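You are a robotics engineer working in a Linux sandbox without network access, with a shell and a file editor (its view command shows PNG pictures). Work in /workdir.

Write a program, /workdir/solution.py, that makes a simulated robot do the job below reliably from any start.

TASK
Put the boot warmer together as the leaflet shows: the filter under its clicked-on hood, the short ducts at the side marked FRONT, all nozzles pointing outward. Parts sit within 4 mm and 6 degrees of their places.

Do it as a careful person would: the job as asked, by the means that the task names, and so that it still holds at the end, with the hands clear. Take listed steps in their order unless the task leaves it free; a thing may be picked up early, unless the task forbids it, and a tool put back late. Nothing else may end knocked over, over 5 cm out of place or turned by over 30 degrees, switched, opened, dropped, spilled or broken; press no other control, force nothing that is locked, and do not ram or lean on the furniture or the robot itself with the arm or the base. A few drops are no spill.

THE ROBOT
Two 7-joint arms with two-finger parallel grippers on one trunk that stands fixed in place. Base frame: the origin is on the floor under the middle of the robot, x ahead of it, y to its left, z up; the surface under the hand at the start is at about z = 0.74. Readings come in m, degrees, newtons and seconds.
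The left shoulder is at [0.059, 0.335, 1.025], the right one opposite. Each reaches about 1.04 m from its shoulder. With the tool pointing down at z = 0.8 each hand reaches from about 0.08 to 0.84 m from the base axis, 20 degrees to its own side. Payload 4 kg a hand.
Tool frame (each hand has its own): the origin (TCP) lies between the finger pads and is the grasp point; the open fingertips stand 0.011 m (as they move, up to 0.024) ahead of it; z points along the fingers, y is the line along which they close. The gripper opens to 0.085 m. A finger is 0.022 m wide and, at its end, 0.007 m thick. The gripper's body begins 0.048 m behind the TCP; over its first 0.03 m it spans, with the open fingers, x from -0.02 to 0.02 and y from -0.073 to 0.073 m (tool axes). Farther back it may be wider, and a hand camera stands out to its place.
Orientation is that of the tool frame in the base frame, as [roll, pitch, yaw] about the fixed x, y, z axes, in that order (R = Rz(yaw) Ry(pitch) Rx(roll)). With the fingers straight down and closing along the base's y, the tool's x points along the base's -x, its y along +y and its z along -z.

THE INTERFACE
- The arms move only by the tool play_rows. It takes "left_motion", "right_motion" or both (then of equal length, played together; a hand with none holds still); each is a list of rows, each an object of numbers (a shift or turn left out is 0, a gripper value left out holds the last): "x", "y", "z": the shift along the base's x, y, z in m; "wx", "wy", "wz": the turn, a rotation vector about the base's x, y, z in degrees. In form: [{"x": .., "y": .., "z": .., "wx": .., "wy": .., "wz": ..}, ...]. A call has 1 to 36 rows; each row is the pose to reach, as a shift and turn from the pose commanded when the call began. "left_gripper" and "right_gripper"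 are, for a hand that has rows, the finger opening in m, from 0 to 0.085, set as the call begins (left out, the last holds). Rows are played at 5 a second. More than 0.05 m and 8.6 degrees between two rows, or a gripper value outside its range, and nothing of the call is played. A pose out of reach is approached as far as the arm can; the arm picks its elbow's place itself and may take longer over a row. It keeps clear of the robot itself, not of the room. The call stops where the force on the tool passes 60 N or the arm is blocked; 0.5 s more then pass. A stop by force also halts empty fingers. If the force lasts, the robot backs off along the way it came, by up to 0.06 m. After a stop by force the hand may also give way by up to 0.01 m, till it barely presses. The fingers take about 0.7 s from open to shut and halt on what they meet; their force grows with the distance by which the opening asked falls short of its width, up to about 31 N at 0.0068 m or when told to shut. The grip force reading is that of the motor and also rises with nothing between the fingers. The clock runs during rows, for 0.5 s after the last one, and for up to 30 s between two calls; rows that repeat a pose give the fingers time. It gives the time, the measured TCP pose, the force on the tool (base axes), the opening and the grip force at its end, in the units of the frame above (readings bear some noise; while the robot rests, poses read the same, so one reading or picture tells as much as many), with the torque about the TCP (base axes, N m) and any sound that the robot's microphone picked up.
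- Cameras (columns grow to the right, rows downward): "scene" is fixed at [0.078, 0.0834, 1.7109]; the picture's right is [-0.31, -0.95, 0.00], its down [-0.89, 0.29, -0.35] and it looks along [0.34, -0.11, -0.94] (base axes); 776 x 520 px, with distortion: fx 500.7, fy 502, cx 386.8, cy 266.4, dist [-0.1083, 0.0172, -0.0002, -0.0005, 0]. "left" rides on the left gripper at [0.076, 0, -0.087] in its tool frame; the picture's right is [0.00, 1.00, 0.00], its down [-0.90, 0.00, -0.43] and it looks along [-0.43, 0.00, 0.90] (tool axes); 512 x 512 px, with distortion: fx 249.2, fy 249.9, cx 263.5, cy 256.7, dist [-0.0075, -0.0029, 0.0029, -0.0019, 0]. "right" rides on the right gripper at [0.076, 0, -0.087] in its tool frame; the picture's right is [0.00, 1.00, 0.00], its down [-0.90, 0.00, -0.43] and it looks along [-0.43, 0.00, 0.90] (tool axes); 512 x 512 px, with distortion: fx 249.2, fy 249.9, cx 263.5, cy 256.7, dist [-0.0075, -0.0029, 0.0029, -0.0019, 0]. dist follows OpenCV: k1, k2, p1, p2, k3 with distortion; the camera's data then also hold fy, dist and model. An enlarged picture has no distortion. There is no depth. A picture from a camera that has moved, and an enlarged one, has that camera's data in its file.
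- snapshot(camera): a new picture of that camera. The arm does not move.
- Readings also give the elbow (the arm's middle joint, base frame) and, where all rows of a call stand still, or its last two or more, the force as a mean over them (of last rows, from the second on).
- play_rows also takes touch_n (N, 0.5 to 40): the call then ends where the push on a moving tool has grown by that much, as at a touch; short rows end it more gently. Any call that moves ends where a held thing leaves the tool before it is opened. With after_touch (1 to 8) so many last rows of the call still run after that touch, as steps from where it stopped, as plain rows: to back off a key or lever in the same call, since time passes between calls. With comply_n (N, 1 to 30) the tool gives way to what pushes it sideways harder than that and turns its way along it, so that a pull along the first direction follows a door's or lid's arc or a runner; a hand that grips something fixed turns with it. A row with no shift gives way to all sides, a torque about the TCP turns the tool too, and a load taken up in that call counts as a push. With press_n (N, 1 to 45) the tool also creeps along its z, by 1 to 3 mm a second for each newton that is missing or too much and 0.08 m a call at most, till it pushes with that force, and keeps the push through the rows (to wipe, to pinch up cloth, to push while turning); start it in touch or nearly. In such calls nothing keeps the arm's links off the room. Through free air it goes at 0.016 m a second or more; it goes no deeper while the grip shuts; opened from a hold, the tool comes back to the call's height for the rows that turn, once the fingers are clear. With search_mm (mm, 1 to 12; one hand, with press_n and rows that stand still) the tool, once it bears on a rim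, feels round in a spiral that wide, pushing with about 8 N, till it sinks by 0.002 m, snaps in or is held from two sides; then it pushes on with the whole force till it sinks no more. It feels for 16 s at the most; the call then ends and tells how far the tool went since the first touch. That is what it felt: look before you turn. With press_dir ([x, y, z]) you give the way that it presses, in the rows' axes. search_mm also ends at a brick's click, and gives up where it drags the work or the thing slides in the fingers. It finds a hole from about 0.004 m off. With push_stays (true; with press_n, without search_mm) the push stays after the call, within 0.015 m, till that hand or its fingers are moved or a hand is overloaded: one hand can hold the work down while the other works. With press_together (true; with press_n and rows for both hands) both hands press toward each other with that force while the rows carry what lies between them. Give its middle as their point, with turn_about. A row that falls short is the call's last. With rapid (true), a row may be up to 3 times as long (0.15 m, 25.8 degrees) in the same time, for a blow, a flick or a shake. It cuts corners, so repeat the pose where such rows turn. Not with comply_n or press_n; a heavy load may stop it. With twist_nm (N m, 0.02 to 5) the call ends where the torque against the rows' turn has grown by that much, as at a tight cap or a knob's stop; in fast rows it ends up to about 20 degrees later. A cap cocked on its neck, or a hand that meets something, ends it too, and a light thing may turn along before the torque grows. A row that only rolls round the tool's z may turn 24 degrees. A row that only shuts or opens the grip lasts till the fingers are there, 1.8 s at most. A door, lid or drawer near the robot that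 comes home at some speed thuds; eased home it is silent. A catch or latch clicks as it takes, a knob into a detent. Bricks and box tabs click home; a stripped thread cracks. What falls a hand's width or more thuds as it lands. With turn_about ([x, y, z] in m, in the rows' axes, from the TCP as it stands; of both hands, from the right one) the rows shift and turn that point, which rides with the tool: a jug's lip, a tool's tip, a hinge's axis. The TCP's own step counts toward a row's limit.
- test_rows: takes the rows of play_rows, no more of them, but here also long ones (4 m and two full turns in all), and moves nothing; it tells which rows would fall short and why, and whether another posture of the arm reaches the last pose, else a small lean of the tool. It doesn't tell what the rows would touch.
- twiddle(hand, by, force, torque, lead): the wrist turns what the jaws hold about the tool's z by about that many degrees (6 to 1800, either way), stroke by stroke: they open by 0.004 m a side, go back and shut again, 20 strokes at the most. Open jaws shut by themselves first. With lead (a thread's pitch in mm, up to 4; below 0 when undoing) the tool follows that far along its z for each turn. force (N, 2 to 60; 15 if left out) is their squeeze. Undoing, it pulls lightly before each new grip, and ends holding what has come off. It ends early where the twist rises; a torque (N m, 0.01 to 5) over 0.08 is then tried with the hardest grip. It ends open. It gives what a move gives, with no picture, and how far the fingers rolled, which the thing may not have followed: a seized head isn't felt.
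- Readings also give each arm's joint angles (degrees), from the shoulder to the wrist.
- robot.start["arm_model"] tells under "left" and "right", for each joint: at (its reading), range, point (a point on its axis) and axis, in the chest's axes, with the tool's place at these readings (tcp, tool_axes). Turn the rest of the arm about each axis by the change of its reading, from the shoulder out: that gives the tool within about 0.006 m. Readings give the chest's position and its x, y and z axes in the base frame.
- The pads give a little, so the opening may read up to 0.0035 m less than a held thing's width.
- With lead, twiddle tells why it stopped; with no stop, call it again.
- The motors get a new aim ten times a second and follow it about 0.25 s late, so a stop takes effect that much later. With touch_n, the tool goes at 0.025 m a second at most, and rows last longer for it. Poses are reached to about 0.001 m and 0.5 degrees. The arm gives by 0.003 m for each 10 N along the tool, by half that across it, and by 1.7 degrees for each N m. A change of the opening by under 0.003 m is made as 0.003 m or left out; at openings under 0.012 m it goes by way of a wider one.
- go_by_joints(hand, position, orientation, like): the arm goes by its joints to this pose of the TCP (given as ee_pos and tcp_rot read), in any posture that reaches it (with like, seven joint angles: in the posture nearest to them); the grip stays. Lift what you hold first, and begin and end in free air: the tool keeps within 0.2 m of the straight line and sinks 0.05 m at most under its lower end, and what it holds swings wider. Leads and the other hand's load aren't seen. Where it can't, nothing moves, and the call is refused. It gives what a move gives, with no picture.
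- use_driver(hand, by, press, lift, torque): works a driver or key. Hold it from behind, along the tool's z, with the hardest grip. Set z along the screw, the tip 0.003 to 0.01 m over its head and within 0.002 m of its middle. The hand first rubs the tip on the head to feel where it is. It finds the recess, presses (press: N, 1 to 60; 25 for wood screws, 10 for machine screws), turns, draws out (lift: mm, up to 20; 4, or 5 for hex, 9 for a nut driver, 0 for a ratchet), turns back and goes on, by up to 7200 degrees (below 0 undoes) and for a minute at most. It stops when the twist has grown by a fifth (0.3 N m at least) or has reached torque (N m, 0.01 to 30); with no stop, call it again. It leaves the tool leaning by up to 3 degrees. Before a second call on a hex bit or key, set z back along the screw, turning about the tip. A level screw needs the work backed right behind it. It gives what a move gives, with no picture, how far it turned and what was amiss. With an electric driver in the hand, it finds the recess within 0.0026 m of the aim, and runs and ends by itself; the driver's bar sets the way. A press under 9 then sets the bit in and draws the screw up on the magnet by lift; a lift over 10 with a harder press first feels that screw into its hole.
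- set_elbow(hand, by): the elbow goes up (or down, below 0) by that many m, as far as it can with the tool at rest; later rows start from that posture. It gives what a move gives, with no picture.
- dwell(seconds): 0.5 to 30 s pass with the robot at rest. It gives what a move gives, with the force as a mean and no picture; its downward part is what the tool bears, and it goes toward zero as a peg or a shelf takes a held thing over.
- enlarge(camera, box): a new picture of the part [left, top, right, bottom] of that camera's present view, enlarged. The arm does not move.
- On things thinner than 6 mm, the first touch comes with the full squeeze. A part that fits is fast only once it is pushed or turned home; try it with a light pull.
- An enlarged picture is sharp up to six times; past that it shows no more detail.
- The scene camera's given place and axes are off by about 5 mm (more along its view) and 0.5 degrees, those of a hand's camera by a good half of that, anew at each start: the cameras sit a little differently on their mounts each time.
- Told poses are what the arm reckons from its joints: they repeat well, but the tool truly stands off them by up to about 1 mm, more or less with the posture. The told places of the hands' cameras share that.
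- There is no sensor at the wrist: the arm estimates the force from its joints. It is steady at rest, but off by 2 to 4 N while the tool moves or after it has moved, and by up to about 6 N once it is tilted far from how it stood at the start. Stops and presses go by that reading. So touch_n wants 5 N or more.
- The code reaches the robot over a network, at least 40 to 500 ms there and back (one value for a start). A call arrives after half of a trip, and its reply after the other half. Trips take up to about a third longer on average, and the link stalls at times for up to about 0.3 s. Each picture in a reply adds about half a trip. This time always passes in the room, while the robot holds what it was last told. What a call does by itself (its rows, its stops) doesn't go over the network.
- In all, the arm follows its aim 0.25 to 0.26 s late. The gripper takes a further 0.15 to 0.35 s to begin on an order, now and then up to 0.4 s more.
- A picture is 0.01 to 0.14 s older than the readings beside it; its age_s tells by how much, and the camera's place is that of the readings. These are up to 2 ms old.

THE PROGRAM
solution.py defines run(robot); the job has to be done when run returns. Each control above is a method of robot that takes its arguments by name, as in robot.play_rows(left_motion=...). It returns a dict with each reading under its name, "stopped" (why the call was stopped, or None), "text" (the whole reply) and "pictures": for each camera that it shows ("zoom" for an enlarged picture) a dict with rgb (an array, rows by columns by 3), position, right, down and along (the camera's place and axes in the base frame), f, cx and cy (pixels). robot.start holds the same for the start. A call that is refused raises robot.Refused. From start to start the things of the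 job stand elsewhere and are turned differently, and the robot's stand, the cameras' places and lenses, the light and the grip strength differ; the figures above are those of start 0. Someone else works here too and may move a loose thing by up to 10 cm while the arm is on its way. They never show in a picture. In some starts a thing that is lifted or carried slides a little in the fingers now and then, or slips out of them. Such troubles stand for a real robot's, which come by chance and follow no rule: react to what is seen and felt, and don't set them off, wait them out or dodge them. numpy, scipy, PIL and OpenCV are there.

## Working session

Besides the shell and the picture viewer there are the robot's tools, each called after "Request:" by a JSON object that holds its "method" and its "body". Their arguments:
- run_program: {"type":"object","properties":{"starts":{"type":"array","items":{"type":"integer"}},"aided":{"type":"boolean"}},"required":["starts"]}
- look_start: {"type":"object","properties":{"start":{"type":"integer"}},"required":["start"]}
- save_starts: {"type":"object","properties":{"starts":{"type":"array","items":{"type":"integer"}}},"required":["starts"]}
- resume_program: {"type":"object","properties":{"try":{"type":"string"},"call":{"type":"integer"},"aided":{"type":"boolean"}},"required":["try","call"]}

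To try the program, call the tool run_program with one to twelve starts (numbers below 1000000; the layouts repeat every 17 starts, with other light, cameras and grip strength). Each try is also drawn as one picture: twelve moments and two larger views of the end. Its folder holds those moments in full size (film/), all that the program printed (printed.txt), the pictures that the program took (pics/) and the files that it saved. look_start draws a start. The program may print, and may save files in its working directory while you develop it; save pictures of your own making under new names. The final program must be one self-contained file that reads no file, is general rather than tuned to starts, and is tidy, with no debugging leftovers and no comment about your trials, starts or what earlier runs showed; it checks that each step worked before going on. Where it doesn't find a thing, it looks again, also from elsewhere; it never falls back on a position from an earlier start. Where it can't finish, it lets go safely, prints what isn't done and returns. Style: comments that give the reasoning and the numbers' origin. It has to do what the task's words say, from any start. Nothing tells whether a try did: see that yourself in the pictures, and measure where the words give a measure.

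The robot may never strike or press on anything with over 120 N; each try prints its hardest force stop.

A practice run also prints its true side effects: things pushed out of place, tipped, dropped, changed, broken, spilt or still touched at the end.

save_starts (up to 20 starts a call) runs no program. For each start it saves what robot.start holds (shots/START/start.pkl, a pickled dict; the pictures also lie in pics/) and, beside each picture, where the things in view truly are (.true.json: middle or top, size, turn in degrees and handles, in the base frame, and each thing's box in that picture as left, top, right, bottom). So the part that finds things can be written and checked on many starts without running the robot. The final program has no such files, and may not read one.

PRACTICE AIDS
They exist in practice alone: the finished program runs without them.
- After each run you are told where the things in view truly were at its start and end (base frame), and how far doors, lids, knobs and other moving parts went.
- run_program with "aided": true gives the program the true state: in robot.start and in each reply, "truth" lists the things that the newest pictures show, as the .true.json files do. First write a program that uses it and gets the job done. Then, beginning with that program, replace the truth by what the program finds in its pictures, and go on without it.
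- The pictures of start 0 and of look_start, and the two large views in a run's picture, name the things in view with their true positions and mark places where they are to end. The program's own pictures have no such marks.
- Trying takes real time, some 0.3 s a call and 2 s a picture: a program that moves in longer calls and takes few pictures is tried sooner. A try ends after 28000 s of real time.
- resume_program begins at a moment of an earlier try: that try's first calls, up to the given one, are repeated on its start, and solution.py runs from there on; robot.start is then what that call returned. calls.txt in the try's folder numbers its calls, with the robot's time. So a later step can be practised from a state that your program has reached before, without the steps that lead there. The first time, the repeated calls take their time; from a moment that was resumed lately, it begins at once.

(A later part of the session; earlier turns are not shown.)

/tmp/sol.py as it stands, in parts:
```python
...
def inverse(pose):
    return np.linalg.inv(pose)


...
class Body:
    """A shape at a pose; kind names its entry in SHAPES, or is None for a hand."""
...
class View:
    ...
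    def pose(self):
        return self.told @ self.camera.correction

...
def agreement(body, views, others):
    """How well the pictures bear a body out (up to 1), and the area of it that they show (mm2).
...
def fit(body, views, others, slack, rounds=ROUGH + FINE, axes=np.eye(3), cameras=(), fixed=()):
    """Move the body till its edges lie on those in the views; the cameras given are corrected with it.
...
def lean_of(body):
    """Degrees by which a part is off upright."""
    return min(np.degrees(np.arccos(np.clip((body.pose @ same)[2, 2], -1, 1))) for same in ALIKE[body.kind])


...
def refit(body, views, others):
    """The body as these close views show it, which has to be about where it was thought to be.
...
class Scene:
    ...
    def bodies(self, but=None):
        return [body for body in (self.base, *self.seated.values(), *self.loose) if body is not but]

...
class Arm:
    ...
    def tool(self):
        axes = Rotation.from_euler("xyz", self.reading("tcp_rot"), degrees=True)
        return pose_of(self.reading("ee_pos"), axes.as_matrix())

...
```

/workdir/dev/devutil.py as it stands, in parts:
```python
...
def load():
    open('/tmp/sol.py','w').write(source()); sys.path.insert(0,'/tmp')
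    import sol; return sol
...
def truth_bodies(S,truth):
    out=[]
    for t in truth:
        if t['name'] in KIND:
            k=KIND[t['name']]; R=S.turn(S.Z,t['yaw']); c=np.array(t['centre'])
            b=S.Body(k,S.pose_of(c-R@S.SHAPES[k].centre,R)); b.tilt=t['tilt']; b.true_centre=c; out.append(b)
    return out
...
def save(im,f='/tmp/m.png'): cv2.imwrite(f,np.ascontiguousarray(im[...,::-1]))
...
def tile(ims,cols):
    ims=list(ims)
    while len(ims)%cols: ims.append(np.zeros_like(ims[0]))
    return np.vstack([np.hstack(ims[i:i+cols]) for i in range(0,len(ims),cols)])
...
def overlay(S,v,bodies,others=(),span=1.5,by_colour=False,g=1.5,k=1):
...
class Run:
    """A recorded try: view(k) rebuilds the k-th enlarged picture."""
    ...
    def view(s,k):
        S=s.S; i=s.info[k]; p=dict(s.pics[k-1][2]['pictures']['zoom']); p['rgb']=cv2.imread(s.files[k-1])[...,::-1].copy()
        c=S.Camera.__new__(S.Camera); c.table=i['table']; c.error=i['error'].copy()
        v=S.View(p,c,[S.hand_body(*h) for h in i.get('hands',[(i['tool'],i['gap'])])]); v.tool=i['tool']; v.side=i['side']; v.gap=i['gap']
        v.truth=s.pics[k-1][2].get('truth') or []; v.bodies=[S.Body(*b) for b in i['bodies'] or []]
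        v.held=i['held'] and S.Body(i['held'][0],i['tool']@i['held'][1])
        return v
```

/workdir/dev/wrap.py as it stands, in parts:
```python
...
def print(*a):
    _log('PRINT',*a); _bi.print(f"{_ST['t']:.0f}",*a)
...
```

View /tmp/m.png

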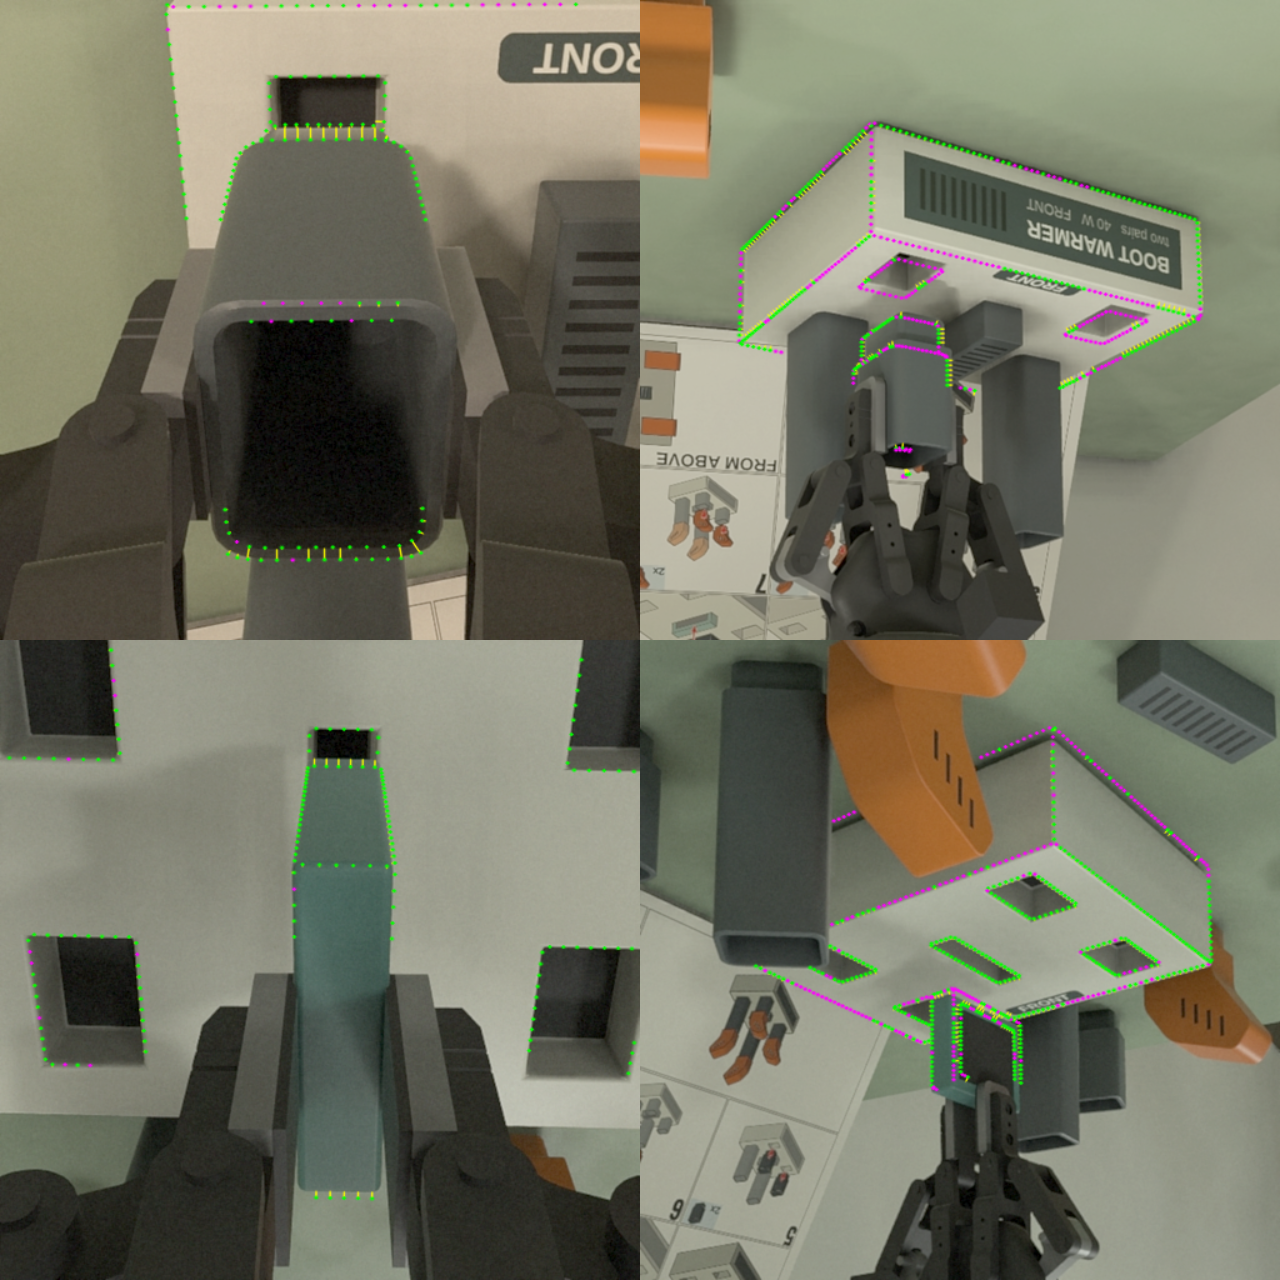

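```bash
cd /workdir/dev; grep -h CAL ../runs/011*/log.txt; cat > t9.py <<'E'
from devutil import *
S=load()
import sys
for name in sys.argv[1:]:
    R=Run(S,name); print(name)
    for k,i in R.info.items():
        if not i['loads'] or i['held'] or not i['bodies']: continue
        v=R.view(k); loads=[S.Body(*b) for b in i['loads']]; base=v.bodies[0]; others=v.bodies[1:]+loads
        out=[]
        for rounds in ([(4,False),(2.5,False)],[(8,False),(5,False),(2.5,False)],[(9,True),(5,True),(3,False),(2,False)]):
            s=S.fit(base,[v],others,(3,3,3,.3,.3,.5),rounds+S.FINE)[0]
            out.append(f"{np.round((s.centre-base.centre)@v.pose[:3,:3]*1e3,1)} {S.agreement(s,[v],others)[0]:.2f}")
        print(k,v.side,loads[0].kind[:5],int(1e3*np.linalg.norm(v.pose[:3,3]-base.centre)),*out)
E
OMP_NUM_THREADS=1 python3 t9.py 011_start26 011_start17 | cut -c1-150
```

```text
[  73.7 c39 p18] CAL [[-1.37, 0.26, -2.14, -0.03, -0.15, -0.24], [-0.61, 2.75, 1.96, -0.28, -0.07, 0.01]]
[  67.5 c39 p18] CAL [[-1.05, -0.21, 0.26, 0.26, -0.11, -0.11], [-3.27, -0.31, -4.95, -0.1, 0.27, -0.19]]
[  63.4 c39 p18] CAL [[1.88, -0.19, -0.27, -0.05, -0.02, -0.0], [1.35, 1.35, -0.41, -0.2, 0.08, -0.07]]
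[  72.8 c40 p18] CAL [[0.36, 1.55, -1.24, -0.07, 0.06, 0.04], [-0.61, -0.86, 2.02, -0.0, 0.13, -0.01]]
011_start26
23 right filte 563 [ 0.5 -2.2  0.3] 0.73 [ 0.5 -2.2  0.3] 0.72 [-0.4 -4.   6. ] 0.67
26 right filte 563 [ 0.6 -2.3  0.7] 0.76 [ 0. -3.  3.] 0.65 [ 0.5 -2.5  1.4] 0.76
33 right hood 701 [ 0.8 -2.9  2. ] 0.63 [ 1.  -2.9  1.4] 0.66 [ 0.7 -5.5 17. ] 0.52
36 right hood 702 [ 1.2 -2.8  0. ] 0.64 [ 1.  -2.9  0.7] 0.67 [ 0.8 -5.6 16.7] 0.54
43 right long  719 [ 0.4 -2.8  1.6] 0.64 [ 0.4 -2.8  1.5] 0.62 [ 2.  -3.2 10.1] 0.53
46 right long  719 [ 0.4 -2.8  2.3] 0.66 [ 0.4 -2.7  1.7] 0.66 [ 1.9 -3.  10.2] 0.54
53 right long  646 [ 0.5 -3.8  3.7] 0.58 [ 2.9 -5.8  3. ] 0.60 [ 3.9 -5.3 -0.9] 0.69
56 right long  646 [ 0.4 -3.7  3.2] 0.56 [ 1.9 -5.9  5.1] 0.56 [ 1.8 -6.   9.3] 0.53
63 right short 763 [ 0.1 -3.4  3.3] 0.60 [ 0.3 -3.4  2.7] 0.58 [ 1.2 -1.8  8.3] 0.59
66 right short 764 [ 0.1 -3.4  2.7] 0.61 [ 1.7 -4.   1. ] 0.67 [ 0.7 -3.9 13.4] 0.59
78 right short 764 [-0.1 -3.2  2.8] 0.61 [ 1.5 -4.2  2.7] 0.64 [ 0.8 -3.7 13.1] 0.58
81 right short 763 [ 1.8 -4.   1.1] 0.66 [ 1.8 -4.2  2.1] 0.66 [ 1.  -3.3 12.1] 0.56
88 left short 692 [-0.5  1.1  1. ] 0.80 [-0.5  1.1  1. ] 0.80 [-0.5  2.5  7.5] 0.76
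91 left short 692 [-0.4  1.1  1.1] 0.81 [-0.4  1.1  1.1] 0.83 [-0.3  2.5  7.5] 0.77
94 left short 692 [-0.5  1.   1.4] 0.85 [-0.5  0.9  1.5] 0.85 [-0.3  2.8  7. ] 0.77
101 right nozzl 710 [-0.7 -2.9  2.4] 0.60 [-0.8  0.4  1.6] 0.55 [0.6 1.5 2.8] 0.63
108 right nozzl 630 [1.2 1.3 1.5] 0.66 [ 0.4 -3.7  3.7] 0.63 [1.2 1.3 1.5] 0.66
011_start17
23 right filte 703 [0.  0.9 1.2] 0.71 [0.  0.9 1.1] 0.69 [0.  0.9 1.3] 0.69
26 right filte 704 [0.4 0.8 1.4] 0.65 [0.3 0.8 1.3] 0.65 [0.3 0.8 1.5] 0.64
29 right filte 703 [0.4 0.8 1.4] 0.66 [0.4 0.8 1.4] 0.66 [0.4 0.8 1.2] 0.66
36 right hood 633 [ 0.1 -0.   2. ] 0.82 [ 0.1 -0.   2. ] 0.82 [ 0.1 -0.   2. ] 0.81
39 right hood 633 [ 0.2 -0.   2.1] 0.81 [0.3 0.  2. ] 0.81 [ 0.6 -0.   6.9] 0.69
46 left long  612 [ 1.  -0.5  1.2] 0.87 [ 1.1 -0.5  1.3] 0.88 [ 1.  -0.5  1.1] 0.88
49 left long  612 [ 1.1 -0.6  1.1] 0.88 [ 1.1 -0.6  1. ] 0.88 [ 1.  -0.3  1.1] 0.84
56 right long  705 [-0.2  0.7  1.1] 0.71 [-0.1  0.7  1.3] 0.72 [ 2.1 -1.3 14. ] 0.64
59 right long  705 [-0.2  0.8  0.7] 0.73 [-0.2  0.8  0.8] 0.74 [ 2.2 -1.6 14.8] 0.71
66 right short 711 [-0.2  1.   1. ] 0.69 [-0.2  1.1  1. ] 0.69 [-1.6 -0.3 12.2] 0.60
73 right short 637 [ 0.2 -0.5 -0.2] 0.79 [ 0.2 -0.5 -0.1] 0.78 [-0.4 -4.7  5.8] 0.77
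80 left nozzl 604 [ 0.7 -0.1  1.6] 0.77 [-0.   1.1  6.3] 0.74 [-0.1  1.2  6.4] 0.74
87 right nozzl 598 [-0.5  0.4  0.4] 0.80 [-0.5  0.4  0.4] 0.81 [-1.8 -2.6  2. ] 0.74
94 right nozzl 704 [-0.2  0.8  1.1] 0.67 [-1.5  0.1  5.2] 0.65 [-0.5  5.4  1.3] 0.66
101 right nozzl 633 [-0.2  0.2  1.2] 0.68 [ 2.2 -0.8  8.7] 0.71 [0.2 4.  2. ] 0.70
```

```bash
cd /workdir/dev; cat > t10.py <<'E'
from devutil import *
S=load()
import sys
for name in sys.argv[1:]:
    R=Run(S,name); print(name); last=None
    for k,i in R.info.items():
        if not i['loads'] or i['held'] or not i['bodies']: continue
        v=R.view(k-1); known=v.held
        T=[t for t in truth_bodies(S,v.truth) if t.kind==known.kind]; t=min(T,key=lambda t:np.linalg.norm(t.true_centre-known.centre))
        b=S.fit(known,[v],v.bodies,(1.5,1.5,.05,.5,.5,.5),S.FINE)[0]
        c=S.fit(known,[v],v.bodies,(8,1,8,.7,8,.7),[(4,False),(3,False)]+S.FINE,v.tool[:3,:3])[0]
        f=lambda x:np.round((x.centre-t.true_centre)@v.tool[:3,:3]*1e3,1)
        print(k,known.kind[:5],int(np.degrees(np.arcsin(-v.tool[2,0]))),'known',f(known),f"{S.agreement(known,[v],v.bodies)[0]:.2f} tight",f(b),f"{S.agreement(b,[v],v.bodies)[0]:.2f} free",f(c),f"{S.agreement(c,[v],v.bodies)[0]:.2f} lean {S.lean_of(c):.1f}/{t.tilt}")
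E
OMP_NUM_THREADS=1 python3 t10.py 011_start26 011_start17 011_start19 011_start22| sed 's/  */ /g' | cut -c1-150
```

```text
011_start26
23 filte 0 known [0.2 0.3 0.4] 0.86 tight [0.8 0.2 0.4] 0.94 free [-0.6 0.2 2.2] 0.92 lean 1.6/0
26 filte 0 known [ 1. -0.5 0. ] 0.78 tight [ 1. -0.2 0. ] 0.91 free [-0.6 -0.1 2.3] 0.90 lean 0.8/1
33 hood 0 known [0.9 0. 0.4] 0.84 tight [ 0.2 -0.1 0.4] 0.93 free [ 0.2 -0.1 0.4] 0.93 lean 1.0/0
36 hood -1 known [ 0.2 -0.5 0.3] 0.90 tight [ 0. -0.1 0.3] 0.91 free [ 0.1 -0.1 0.3] 0.93 lean 0.3/1
43 long 10 known [ 1.1 0.2 -0.4] 0.78 tight [ 0.9 0.6 -0.4] 0.84 free [0.6 0.6 0.7] 0.86 lean 0.6/1
46 long 10 known [ 0.4 0.6 -1.1] 0.83 tight [ 0.5 0.1 -1.1] 0.90 free [-0.8 -0.1 0.7] 0.83 lean 1.6/0
53 long -20 known [ 0.3 -0.4 -0.4] 0.88 tight [ 0.3 -0.1 -0.4] 0.88 free [ 0.6 -0.1 -1. ] 0.88 lean 0.2/0
56 long -19 known [-1.5 1. 4.6] 0.78 tight [-1.2 0.6 4.7] 0.84 free [-1.2 0.6 4.7] 0.85 lean 0.4/1
63 short 0 known [ 0.5 0.5 -0.6] 0.88 tight [ 0.4 0.2 -0.6] 0.89 free [ 0.3 0.2 -0.5] 0.90 lean 0.6/1
66 short 0 known [ 0.6 0.1 -0.4] 0.90 tight [ 0.5 0.3 -0.4] 0.92 free [ 0.3 0.3 -0. ] 0.88 lean 0.7/0
78 short 0 known [1. 0.6 0.4] 0.85 tight [0.8 0.6 0.4] 0.89 free [0.7 0.6 0.5] 0.87 lean 0.7/1
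81 short 0 known [ 0.1 -0. -0. ] 0.92 tight [ 0.5 -0.2 -0. ] 0.91 free [ 0.3 -0.2 0.3] 0.91 lean 0.3/0
88 short -40 known [ 0.6 -0.2 1.3] 0.94 tight [1.1 0.1 1.6] 0.96 free [ 9.7 -0.1 8.5] 0.71 lean 23.9/0
91 short -39 known [1.3 0.5 1.2] 0.89 tight [ 1.5 -0.1 1.3] 0.96 free [-22.7 2.6 -3.2] 0.07 lean 33.8/1
94 short -38 known [ 1.4 -0.7 1.4] 0.96 tight [ 1.6 -0.6 1.5] 0.96 free [-5.6 0.3 -8.3] 0.59 lean 19.6/1
101 nozzl 19 known [ 0.7 -0.1 -0.5] 0.74 tight [-0.1 -0.5 -0.2] 0.87 free [-0.1 -0.4 0. ] 0.89 lean 0.2/0
108 nozzl 0 known [ 1.2 -0.5 1.4] 0.75 tight [ 0.4 -0.8 1.4] 0.88 free [ 1.4 -0.8 7.5] 0.86 lean 5.5/0
011_start17
23 filte 0 known [-0.3 -0.5 -1.2] 0.87 tight [-0.2 -0.4 -1.2] 0.86 free [-1. -0.3 1.2] 0.96 lean 0.7/1
26 filte -1 known [-2. -0.7 0.3] 0.84 tight [-2. -0.9 0.3] 0.86 free [-1.5 -0.8 1.1] 0.95 lean 1.7/2
29 filte -1 known [-1.4 -0.5 0.8] 0.85 tight [-1.4 -0.4 0.8] 0.88 free [-1.3 -0.4 1.7] 0.96 lean 1.6/2
36 hood 0 known [-0.6 0.2 -0.7] 0.66 tight [ 0.1 0.2 -0.7] 0.86 free [-0.4 0.2 -0. ] 0.87 lean 1.0/0
39 hood 0 known [-0.2 -0.1 0. ] 0.87 tight [-0.4 -0.1 0.1] 0.86 free [-0.8 -0.1 0.5] 0.87 lean 0.4/0
46 long 0 known [-1.1 -0.4 -0. ] 0.76 tight [ 0. -0.5 -0. ] 0.90 free [-0.4 -0.5 1. ] 0.95 lean 0.4/0
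49 long 0 known [-0.7 0. -0.3] 0.84 tight [-0.8 0.2 -0.3] 0.84 free [-0.7 0.2 0.9] 0.92 lean 0.6/0
56 long 0 known [-1.1 0.3 -0.3] 0.69 tight [-0.1 0. -0.3] 0.90 free [-0. 0. -0.7] 0.90 lean 0.2/0
59 long 0 known [-0.1 -0. -0.4] 0.91 tight [-0.1 -0.2 -0.4] 0.92 free [-0. -0.1 -0.8] 0.91 lean 0.3/0
66 short 0 known [ 0.2 -0.1 -9. ] 0.71 tight [ 0.2 -0.5 -9. ] 0.71 free [ 4.6 -1.9 -12.2] 0.72 lean 2.3/2
73 short 9 known [-2.6 -0.6 -9.2] 0.67 tight [-1.9 -0.4 -9.3] 0.70 free [-2.9 -0.3 -3.7] 0.76 lean 11.2/1
80 nozzl 0 known [ 0.6 -0.4 0.3] 0.84 tight [ 0.3 -0.4 0.3] 0.83 free [-0.2 -0.3 3. ] 0.86 lean 0.5/0
87 nozzl 0 known [ 0.1 -0.4 0.1] 0.85 tight [ 0.3 -0.5 0.1] 0.88 free [ 0.6 -0.5 3.3] 0.83 lean 2.0/0
94 nozzl 0 known [ 0.6 0.6 -0.1] 0.81 tight [-0.1 0.3 -0.1] 0.92 free [-0.1 0.5 3.3] 0.80 lean 1.7/0
101 nozzl 0 known [-0.3 -0.5 -0.1] 0.91 tight [-0.7 -0.5 -0.1] 0.94 free [-1. -0.5 1.1] 0.94 lean 0.0/1
011_start19
23 filte 0 known [-2. 0.1 0.6] 0.82 tight [-1. -0.2 0.6] 0.92 free [-2.1 -0.1 2.5] 0.91 lean 0.9/1
26 filte 0 known [-0.8 -0.7 -0.4] 0.89 tight [-0.8 -0.4 -0.4] 0.92 free [-1.3 -0.4 0.8] 0.89 lean 0.2/1
33 hood 0 known [-1.1 -0.3 0.3] 0.92 tight [-1.5 -0.6 0.2] 0.92 free [-1. -0.6 -0.5] 0.91 lean 1.1/1
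36 hood 0 known [-1.5 -0.3 0. ] 0.90 tight [-1.6 -0.2 -0. ] 0.91 free [-1.3 -0.2 -0.6] 0.92 lean 0.8/1
43 long 10 known [-1. -0.8 -0.8] 0.85 tight [-0.8 -0.9 -0.9] 0.83 free [-0.5 -0.8 0.1] 0.83 lean 2.2/0
46 long 10 known [-0.9 -0.8 -0.6] 0.88 tight [-0.6 -0.8 -0.7] 0.86 free [-0.8 -0.8 0.1] 0.87 lean 0.2/0
53 long 0 known [-0.4 -0.5 0.2] 0.89 tight [-0. -0.8 0.1] 0.94 free [ 0.5 -0.8 -1.1] 0.92 lean 0.5/1
56 long 0 known [ 0. -0.2 0.5] 0.93 tight [ 0.4 -0.2 0.5] 0.91 free [ 0.6 -0.1 -0.4] 0.94 lean 0.4/0
63 short 0 known [ 0.3 0.2 -0.2] 0.77 tight [ 0.6 0. -0.2] 0.72 free [-0.2 0.2 0.8] 0.74 lean 3.5/0
66 short 0 known [ 0.5 0.7 -0. ] 0.88 tight [ 0.1 0.7 -0. ] 0.90 free [ 0.1 0.7 -0.1] 0.93 lean 0.4/0
73 short 0 known [-0.2 -0.2 -0.7] 0.42 tight [-0.6 -0.1 -0.7] 0.47 free [ 0.2 0. -3.1] 0.90 lean 0.2/0
76 short 0 known [-0.3 0.2 -0.9] 0.84 tight [-0. -0.2 -1. ] 0.90 free [-0.1 -0.2 -0.7] 0.88 lean 0.5/1
83 nozzl 0 known [-0.3 -1. 0.2] 0.78 tight [-0.8 -1.4 0.2] 0.93 free [-1.1 -1.3 1.5] 0.92 lean 0.2/0
90 nozzl 0 known [ 0.9 0.4 -0.6] 0.68 tight [ 0.2 0.1 -0.6] 0.88 free [0.3 0.3 7.9] 0.81 lean 5.4/0
97 nozzl 0 known [-0.3 -0.6 0.5] 0.92 tight [-0.3 -0.7 0.5] 0.90 free [-0.1 -0.8 7.6] 0.82 lean 4.1/0
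104 nozzl 0 known [-1.7 -1. 0.7] 0.69 tight [-2.4 -1. 0.8] 0.79 free [-3.3 -0.8 3. ] 0.88 lean 0.5/0
011_start22
23 filte 0 known [-3. -0.1 -0.3] 0.77 tight [-2.4 0.1 -0.3] 0.87 free [-2.3 0. 1.8] 0.95 lean 1.3/1
26 filte 8 known [-3.2 0.9 2.4] 0.82 tight [-2.8 1.1 2.4] 0.84 free [-1.5 0.9 2.6] 0.93 lean 7.7/9
29 filte 3 known [-1.8 1. 0.1] 0.79 tight [-1.8 0.9 0.1] 0.85 free [-1.8 0.7 1.4] 0.91 lean 2.1/3
32 filte 3 known [-2. 0.9 0.7] 0.80 tight [-1.6 1. 0.7] 0.86 free [-3. 0.8 2.9] 0.89 lean 2.1/2
39 hood 0 known [-0.1 -0.3 0.4] 0.91 tight [-0.4 -0.2 0.4] 0.90 free [-0.3 -0.2 0.2] 0.91 lean 1.8/0
42 hood -1 known [-0.6 0.2 0.3] 0.91 tight [-1.1 0.4 0.2] 0.91 free [-1. 0.4 0. ] 0.91 lean 0.9/1
49 long -10 known [-0.8 -0. -0. ] 0.93 tight [-0.7 -0.3 -0. ] 0.94 free [-0.9 -0.3 0.5] 0.93 lean 0.5/0
52 long -10 known [-0.8 0.1 0.3] 0.89 tight [-0.4 0.3 0.3] 0.96 free [ 0.1 -0.2 3.3] 0.78 lean 4.5/1
59 long 29 known [-1.1 1. -0.3] 0.74 tight [-1. 1. -0.3] 0.76 free [-0.7 1. 0.6] 0.84 lean 1.1/0
62 long 29 known [-1.3 0.1 -0.6] 0.81 tight [-1.1 0. -0.7] 0.80 free [-1.2 0. -0.1] 0.85 lean 1.5/0
69 short 0 known [ 0.7 -0.9 0.9] 0.69 tight [-0.7 -0.1 0.9] 0.83 free [-1. -0.2 0.6] 0.87 lean 0.9/0
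72 short 1 known [-1.7 1.2 -1.6] 0.60 tight [-0.1 0.5 -1.6] 0.84 free [-0.6 0.4 0.5] 0.87 lean 0.6/1
75 short 9 known [-1.3 0.5 1.4] 0.79 tight [-1.8 0.3 1.5] 0.82 free [-1.5 0.7 1.3] 0.85 lean 0.9/9
78 short 2 known [-1.2 0.4 0.3] 0.74 tight [-0.6 0.7 0.3] 0.84 free [-1. 0.5 0.8] 0.84 lean 0.6/3
81 short 11 known [-0.9 -0.1 1. ] 0.78 tight [-1.4 -0.1 1.1] 0.80 free [-1.2 -0.1 0.7] 0.81 lean 1.1/12
84 short 0 known [-0.2 0.1 -0.3] 0.87 tight [-0.3 0.4 -0.3] 0.87 free [-0.7 0.3 0.5] 0.93 lean 0.7/1
87 short 2 known [-1.1 0.1 1.3] 0.62 tight [-1.4 -0.1 1.3] 0.88 free [-1. 0. 0.9] 0.89 lean 2.1/3
94 short 29 known [0.5 0. 1.2] 0.64 tight [-2. -0.5 2.6] 0.69 free [ 0.1 0.1 -0.1] 0.84 lean 0.4/0
97 short 30 known [-2.8 -0.5 2. ] 0.74 tight [-2. -0. 1.6] 0.76 free [-0.2 -0. -0.6] 0.88 lean 0.6/1
103 short 0 known [-0.2 0.4 -0. ] 0.79 tight [-0.9 0.4 -0. ] 0.89 free [-1. 0.4 0.1] 0.88 lean 0.5/1
106 short 0 known [-0.7 0.3 -0.6] 0.85 tight [-0.4 0.7 -0.6] 0.90 free [-1. 0.5 0.2] 0.86 lean 2.4/1
113 nozzl 30 known [0.3 0.6 0.7] 0.78 tight [-0.3 0.8 1. ] 0.89 free [-0.3 0.8 1.3] 0.86 lean 0.3/0
```

```bash
cd /workdir/runs; sed -n '3,18p;51,82p' 011_start22/log.txt | cut -c1-175
```

```text
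[  63.4 c39 p18] PLAN place 0 filter direct left w 14.0 tilt 0 0 from [495.0, -62.0, 765.0] lean 0 to [640.0, 91.0, 787.0] lean 0 real 75
[  95.1 c47 p20]   refit filter [-1.2, -0.8, -0.0] 0.5 [0.86, 0.85, 0.85] vs truth [-2.0, -0.7, -0.0] yaw -0.3 lean 0.0/0
[ 100.7 c51 p20]   feel -0.1 F [-0.2, 1.6, 0.4]
[ 105.5 c55 p20]   gap 14.0
[ 113.1 c60 p22]   refit base [0.5, 0.2, -0.0] 0.2 [0.81, 0.81, 0.81] vs truth [0.6, 0.4, -0.1] yaw -0.2 lean 0.0/0
[ 113.1 c61 p23]   held [-0.8, 0.3, 2.2] turn [0.7, 8.9, -0.1] n 30 0.74 0.75 two ([0.4, 0.7, -2.2], 9.1) vs truth [2.4, 2.9, -2.8] yaw 0.4 lean 8.9/1
[ 118.0 c66 p25]   refit base [-0.4, -0.2, -0.0] 0.0 [0.86, 0.86, 0.72] vs truth [0.1, 0.2, -0.1] yaw -0.2 lean 0.0/0
[ 118.0 c67 p26]   held [2.0, 0.6, -1.7] turn [-0.4, -5.7, -0.8] n 18 0.77 0.84 two ([-1.6, -1.2, 1.4], 5.8) vs truth [-0.2, 2.0, -0.5] yaw 1.0 lean 5.9/9
[ 121.3 c71 p28]   refit base [0.3, 0.0, -0.0] 0.0 [0.84, 0.84, 0.84] vs truth [0.5, 0.2, -0.1] yaw -0.2 lean 0.1/0
[ 121.3 c72 p29]   held [-0.0, -0.1, 0.0] turn [-0.1, -0.1, -0.3] n 30 0.78 0.82 two ([0.4, 0.0, -0.5], 0.2) vs truth [0.7, 1.9, -0.0] yaw 1.0 lean 0.2/3
[ 130.5 c76 p29]   feel 16.0 F [2.1, 2.8, -2.5]
[ 131.9 c77 p29]    play {'press_n': 12, 'press_dir': [0, 0, -1]} z [641.0, 90.8, 832.1] F [-0.8, 5.6, 5.4]   
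[ 133.3 c80 p31]   refit base [-0.1, 0.2, 0.0] 0.1 [0.84, 0.84, 0.84] vs truth [0.3, 0.4, -0.1] yaw -0.3 lean 0.1/0
[ 133.3 c81 p32]   held [0.4, 0.2, -0.0] turn [0.1, -1.2, 0.0] n 5 0.8 0.82 two ([0.1, 0.6, -0.4], 0.2) vs truth [0.5, 1.9, -0.6] yaw 0.9 lean 1.2/2
[ 143.3 c86 p32]   feel 6.1 F [-1.2, 5.3, 0.1]
[ 146.5 c90 p34]   seated? filter 0.85 ([-0.6, -0.3, -0.0], 1.8) vs truth [0.2, 0.5, -0.1] yaw -0.6 lean 0.1/0
[ 296.3 c196 p64] PLAN place 4 short duct direct left w 32.6 tilt 1 0 from [420.0, 191.0, 770.0] lean 2 to [657.0, 16.0, 813.0] lean 0 real 320
[ 296.3 c196 p64] REFUSED go_by_joints it found no way there; nothing moved
[ 301.2 c199 p64]   swing right [-85.  -7.  -8. 131. -44.  93. -44.] [ 162.   13. -133.  132.  -43.   81.  -57.]
[ 318.3 c206 p66]   refit short duct [1.5, -1.9, 2.4] 3.6 [0.94, 0.95, 0.94] vs truth [0.7, 0.1, -0.1] yaw -0.0 lean 0.1/0
[ 325.7 c210 p66]   feel -0.4 F [0.2, 1.8, 0.8]
[ 330.9 c214 p66]   gap 32.4
[ 339.2 c219 p68]   refit base [0.6, 0.8, -0.0] 0.2 [0.59, 0.6, 0.73] vs truth [0.5, 1.1, -0.1] yaw -0.1 lean 0.1/0
[ 339.2 c220 p69]   held [-2.0, 0.9, -1.9] turn [0.0, 1.2, -0.3] n 30 0.72 0.77 two ([0.8, 2.1, 1.9], 1.3) vs truth [-0.1, 0.9, 0.0] yaw -0.1 lean 1.2/0
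[ 344.0 c225 p71]   refit base [0.1, -0.9, -0.0] 0.1 [0.86, 0.86, 0.86] vs truth [0.6, 0.2, -0.2] yaw -0.2 lean 0.1/0
[ 344.0 c226 p72]   held [0.2, -1.0, 2.6] turn [-0.7, 8.2, -0.4] n 30 0.66 0.74 two ([0.6, -0.8, -2.6], 8.6) vs truth [1.0, 1.3, -1.0] yaw 0.2 lean 8.2/1
[ 349.3 c231 p74]   refit base [0.2, -0.1, -0.0] 0.1 [0.7, 0.71, 0.71] vs truth [0.8, 0.1, -0.2] yaw -0.1 lean 0.1/0
[ 349.3 c232 p75]   held [0.4, 0.1, -0.5] turn [0.5, -6.6, -0.2] n 30 0.69 0.81 two ([-0.4, -0.3, 0.4], 6.6) vs truth [0.3, 1.1, -0.8] yaw 1.1 lean 6.6/9
[ 351.8 c235 p77]   refit base [-0.3, -0.0, -0.0] 0.1 [0.87, 0.87, 0.88] vs truth [0.5, 0.0, -0.2] yaw -0.2 lean 0.1/0
[ 351.8 c236 p78]   held [-0.3, -0.0, 0.6] turn [-0.7, 8.4, -0.1] n 30 0.72 0.76 two ([0.2, 0.3, -0.6], 8.1) vs truth [0.8, 1.4, -0.8] yaw 1.1 lean 8.4/3
[ 357.9 c238 p78]   feel 18.2 F [-0.3, 2.7, -0.4]
[ 359.1 c241 p80]   refit base [-0.2, -0.1, -0.0] 0.1 [0.74, 0.74, 0.74] vs truth [0.3, -0.0, -0.2] yaw -0.2 lean 0.1/0
[ 359.1 c242 p81]   held [1.2, 0.2, -1.3] turn [0.6, -11.9, 0.6] n 27 0.64 0.85 two ([-1.2, -0.8, 1.1], 11.8) vs truth [-0.3, -0.1, 0.2] yaw 0.1 lean 12.1/11
[ 364.1 c247 p83]   refit base [0.4, 0.3, -0.0] 0.1 [0.81, 0.8, 0.8] vs truth [0.7, 0.2, -0.2] yaw -0.2 lean 0.2/0
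[ 364.1 c248 p84]   held [-0.9, 0.1, 1.2] turn [-0.5, 3.4, -0.0] n 30 0.66 0.7 two ([0.6, 0.7, -1.2], 3.4) vs truth [0.6, 0.9, -0.9] yaw 0.7 lean 3.4/1
[ 369.0 c253 p86]   refit base [0.2, 0.0, 0.0] 0.0 [0.87, 0.87, 0.87] vs truth [0.9, 0.2, -0.2] yaw -0.2 lean 0.2/0
[ 369.0 c254 p87]   held [0.5, -0.0, -1.0] turn [0.3, -2.7, -0.2] n 13 0.81 0.84 two ([-0.4, -0.3, 0.9], 2.4) vs truth [0.4, 0.5, -0.3] yaw 0.4 lean 2.8/3
[ 377.5 c258 p87]   feel 6.7 F [-1.3, 0.8, 2.0]
[ 380.6 c262 p89]   seated? short duct 0.88 ([-0.0, 0.6, 0.4], 0.5) vs truth [0.4, 1.0, -0.3] yaw -0.7 lean 0.2/0
[ 380.6 c262 p89] PLAN place 5 short duct DETOUR right w 32.6 tilt 30 30 from [871.0, -93.0, 773.0] lean 0 to [508.0, -16.0, 773.0] lean 0 real 410
[ 408.4 c271 p91]   refit short duct [-0.3, -0.2, 0.0] 3.5 [0.92, 0.9, 0.92] vs truth [0.2, 0.7, 0.0] yaw 0.0 lean 0.0/0
[ 415.9 c275 p91]   feel -0.3 F [1.1, -0.3, 1.0]
[ 421.2 c279 p91]   gap 32.8
[ 426.4 c282 p92]   stray 164
[ 426.4 c284 p94]   held [-2.4, -0.5, 1.4] turn [-0.1, 0.8, 0.3] n 30 0.76 0.77 two ([0.0, 0.1, 1.3], 0.8) vs truth [-1.1, 2.9, -1.2] yaw 0.0 lean 0.8/0
[ 431.6 c290 p97]   held [2.5, 0.5, -2.6] turn [0.1, -0.5, -0.0] n 30 0.75 0.75 two ([1.3, -3.2, 1.0], 0.5) vs truth [0.1, -0.1, 0.6] yaw 0.1 lean 0.7/1
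[ 438.3 c293 p97]   feel 6.3 F [0.9, -0.9, 2.5]
[ 441.4 c296 p98]   refit short duct [-0.4, 1.0, 0.0] 0.0 [0.92, 0.93, 0.93] vs truth [-0.4, -0.0, 0.0] yaw -0.0 lean 0.0/0
```

```bash
cd /workdir/dev; cat > t8.py <<'E'
from devutil import *
import sys
S=load()
ims=[]
name=sys.argv[1]; R=Run(S,name)
for k in map(int,sys.argv[2:]):
    v=R.view(k); loads=[S.Body(*b) for b in R.info[k]['loads']]
    if loads and not v.held:
        seen=S.fit(v.bodies[0],[v],v.bodies[1:]+loads,(3,3,3,.3,.3,.5),[(4,False),(2.5,False)]+S.FINE)[0]
        v.told=v.bodies[0].pose@S.inverse(seen.pose)@v.told
    print(name,k,v.side,loads and np.round(S.agreement(loads[0],[v],v.bodies),2))
    ims.append(cv2.resize(overlay(S,v,loads+v.bodies[:1],v.bodies[1:],span=2.5),(640,640)))
save(tile(ims,2))
E
OMP_NUM_THREADS=1 python3 t8.py 011_start22 22 23 71 72
```

```text
011_start22 22 left [7.700e-01 9.808e+02]
011_start22 23 right [7.2000e-01 1.0738e+03]
011_start22 71 left [6.00000e-01 2.46214e+03]
011_start22 72 right [4.20000e-01 1.96545e+03]
```

View /tmp/m.png

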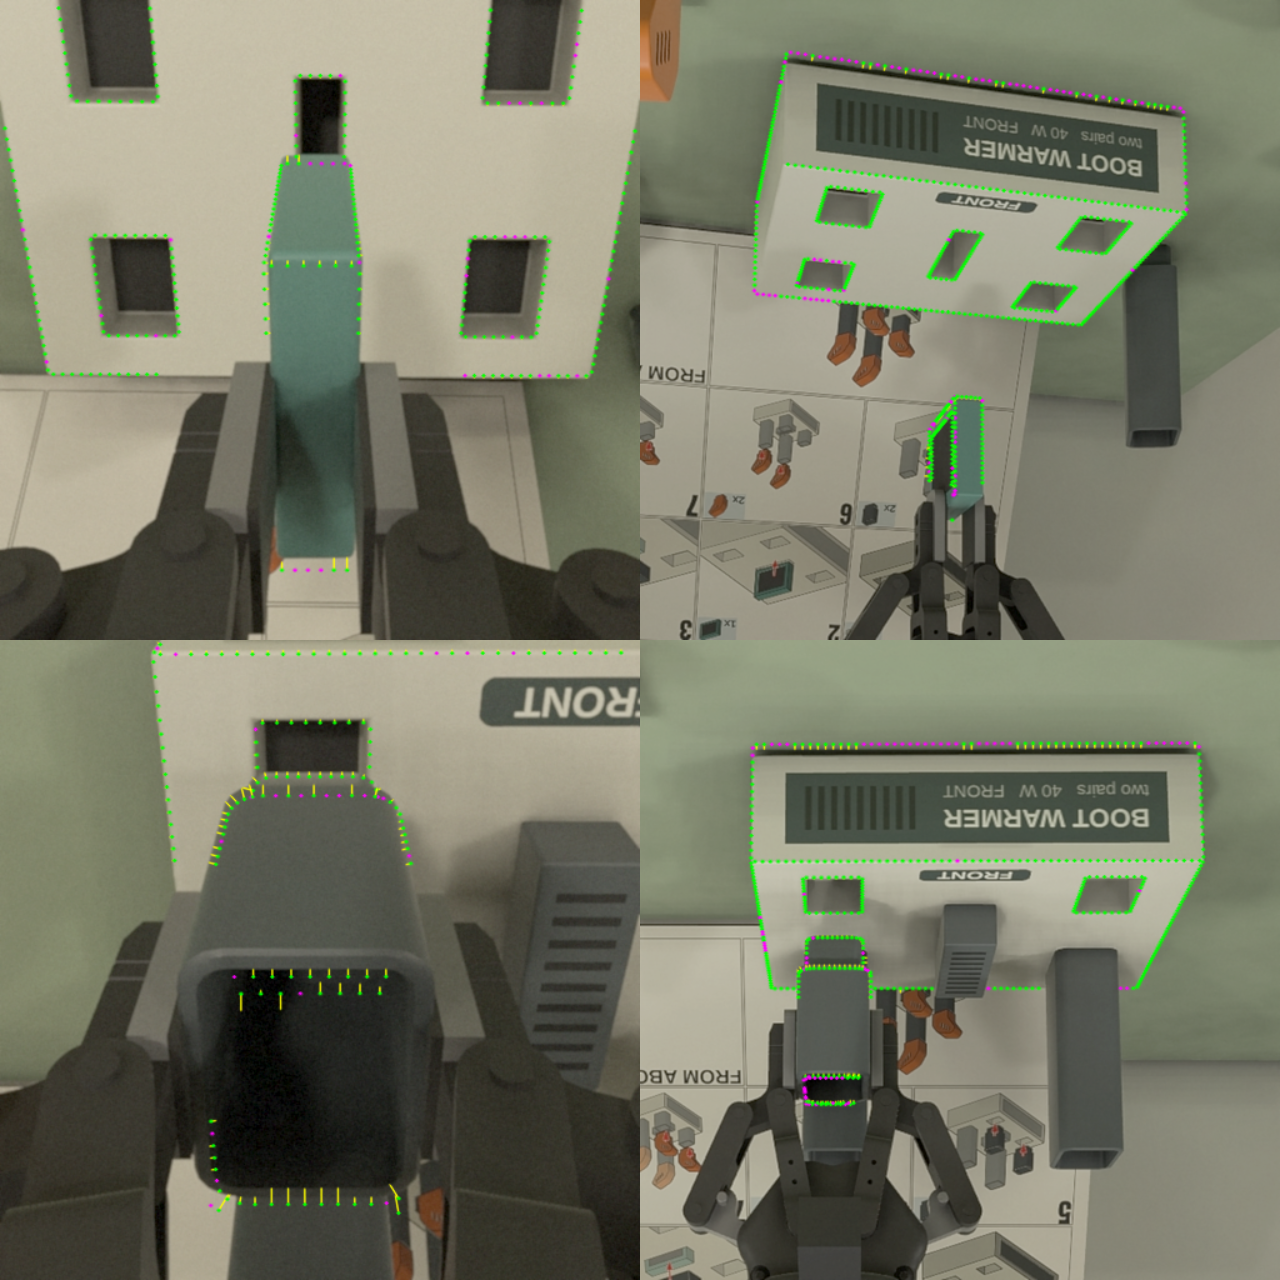

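```bash
cd /workdir/dev; cat > t11.py <<'E'
from devutil import *
import sys
S=load()
ims=[]
for a in sys.argv[1:]:
    name,k,kind=a.split(':'); kind=kind.replace('_',' '); R=Run(S,name); v=R.view(int(k))
    tip=v.tool[:3,3]+.04*v.tool[:3,2]
    b=min([b for b in v.bodies if b.kind==kind],key=lambda b:np.linalg.norm(b.centre-tip)); o=[x for x in v.bodies if x is not b]
    b=S.refit(b,[v],o)
    ims.append(cv2.resize(overlay(S,v,[b],o,span=2,g=1.8,k=2),(680,680),interpolation=cv2.INTER_AREA))
save(tile(ims,2))
E
grep -h "refit nozzle\|refit filter" ../runs/011_start22/log.txt | cut -c1-60; OMP_NUM_THREADS=1 python3 t11.py 011_start22:91:short_duct 011_start22:110:nozzle 011_start22:20:filter 011_start26:105:nozzle
```

```text
[  95.1 c47 p20]   refit filter [-1.2, -0.8, -0.0] 0.5 [0.86
[ 513.9 c336 p110]   refit nozzle [0.6, -0.8, -0.0] 0.3 [0.8
```

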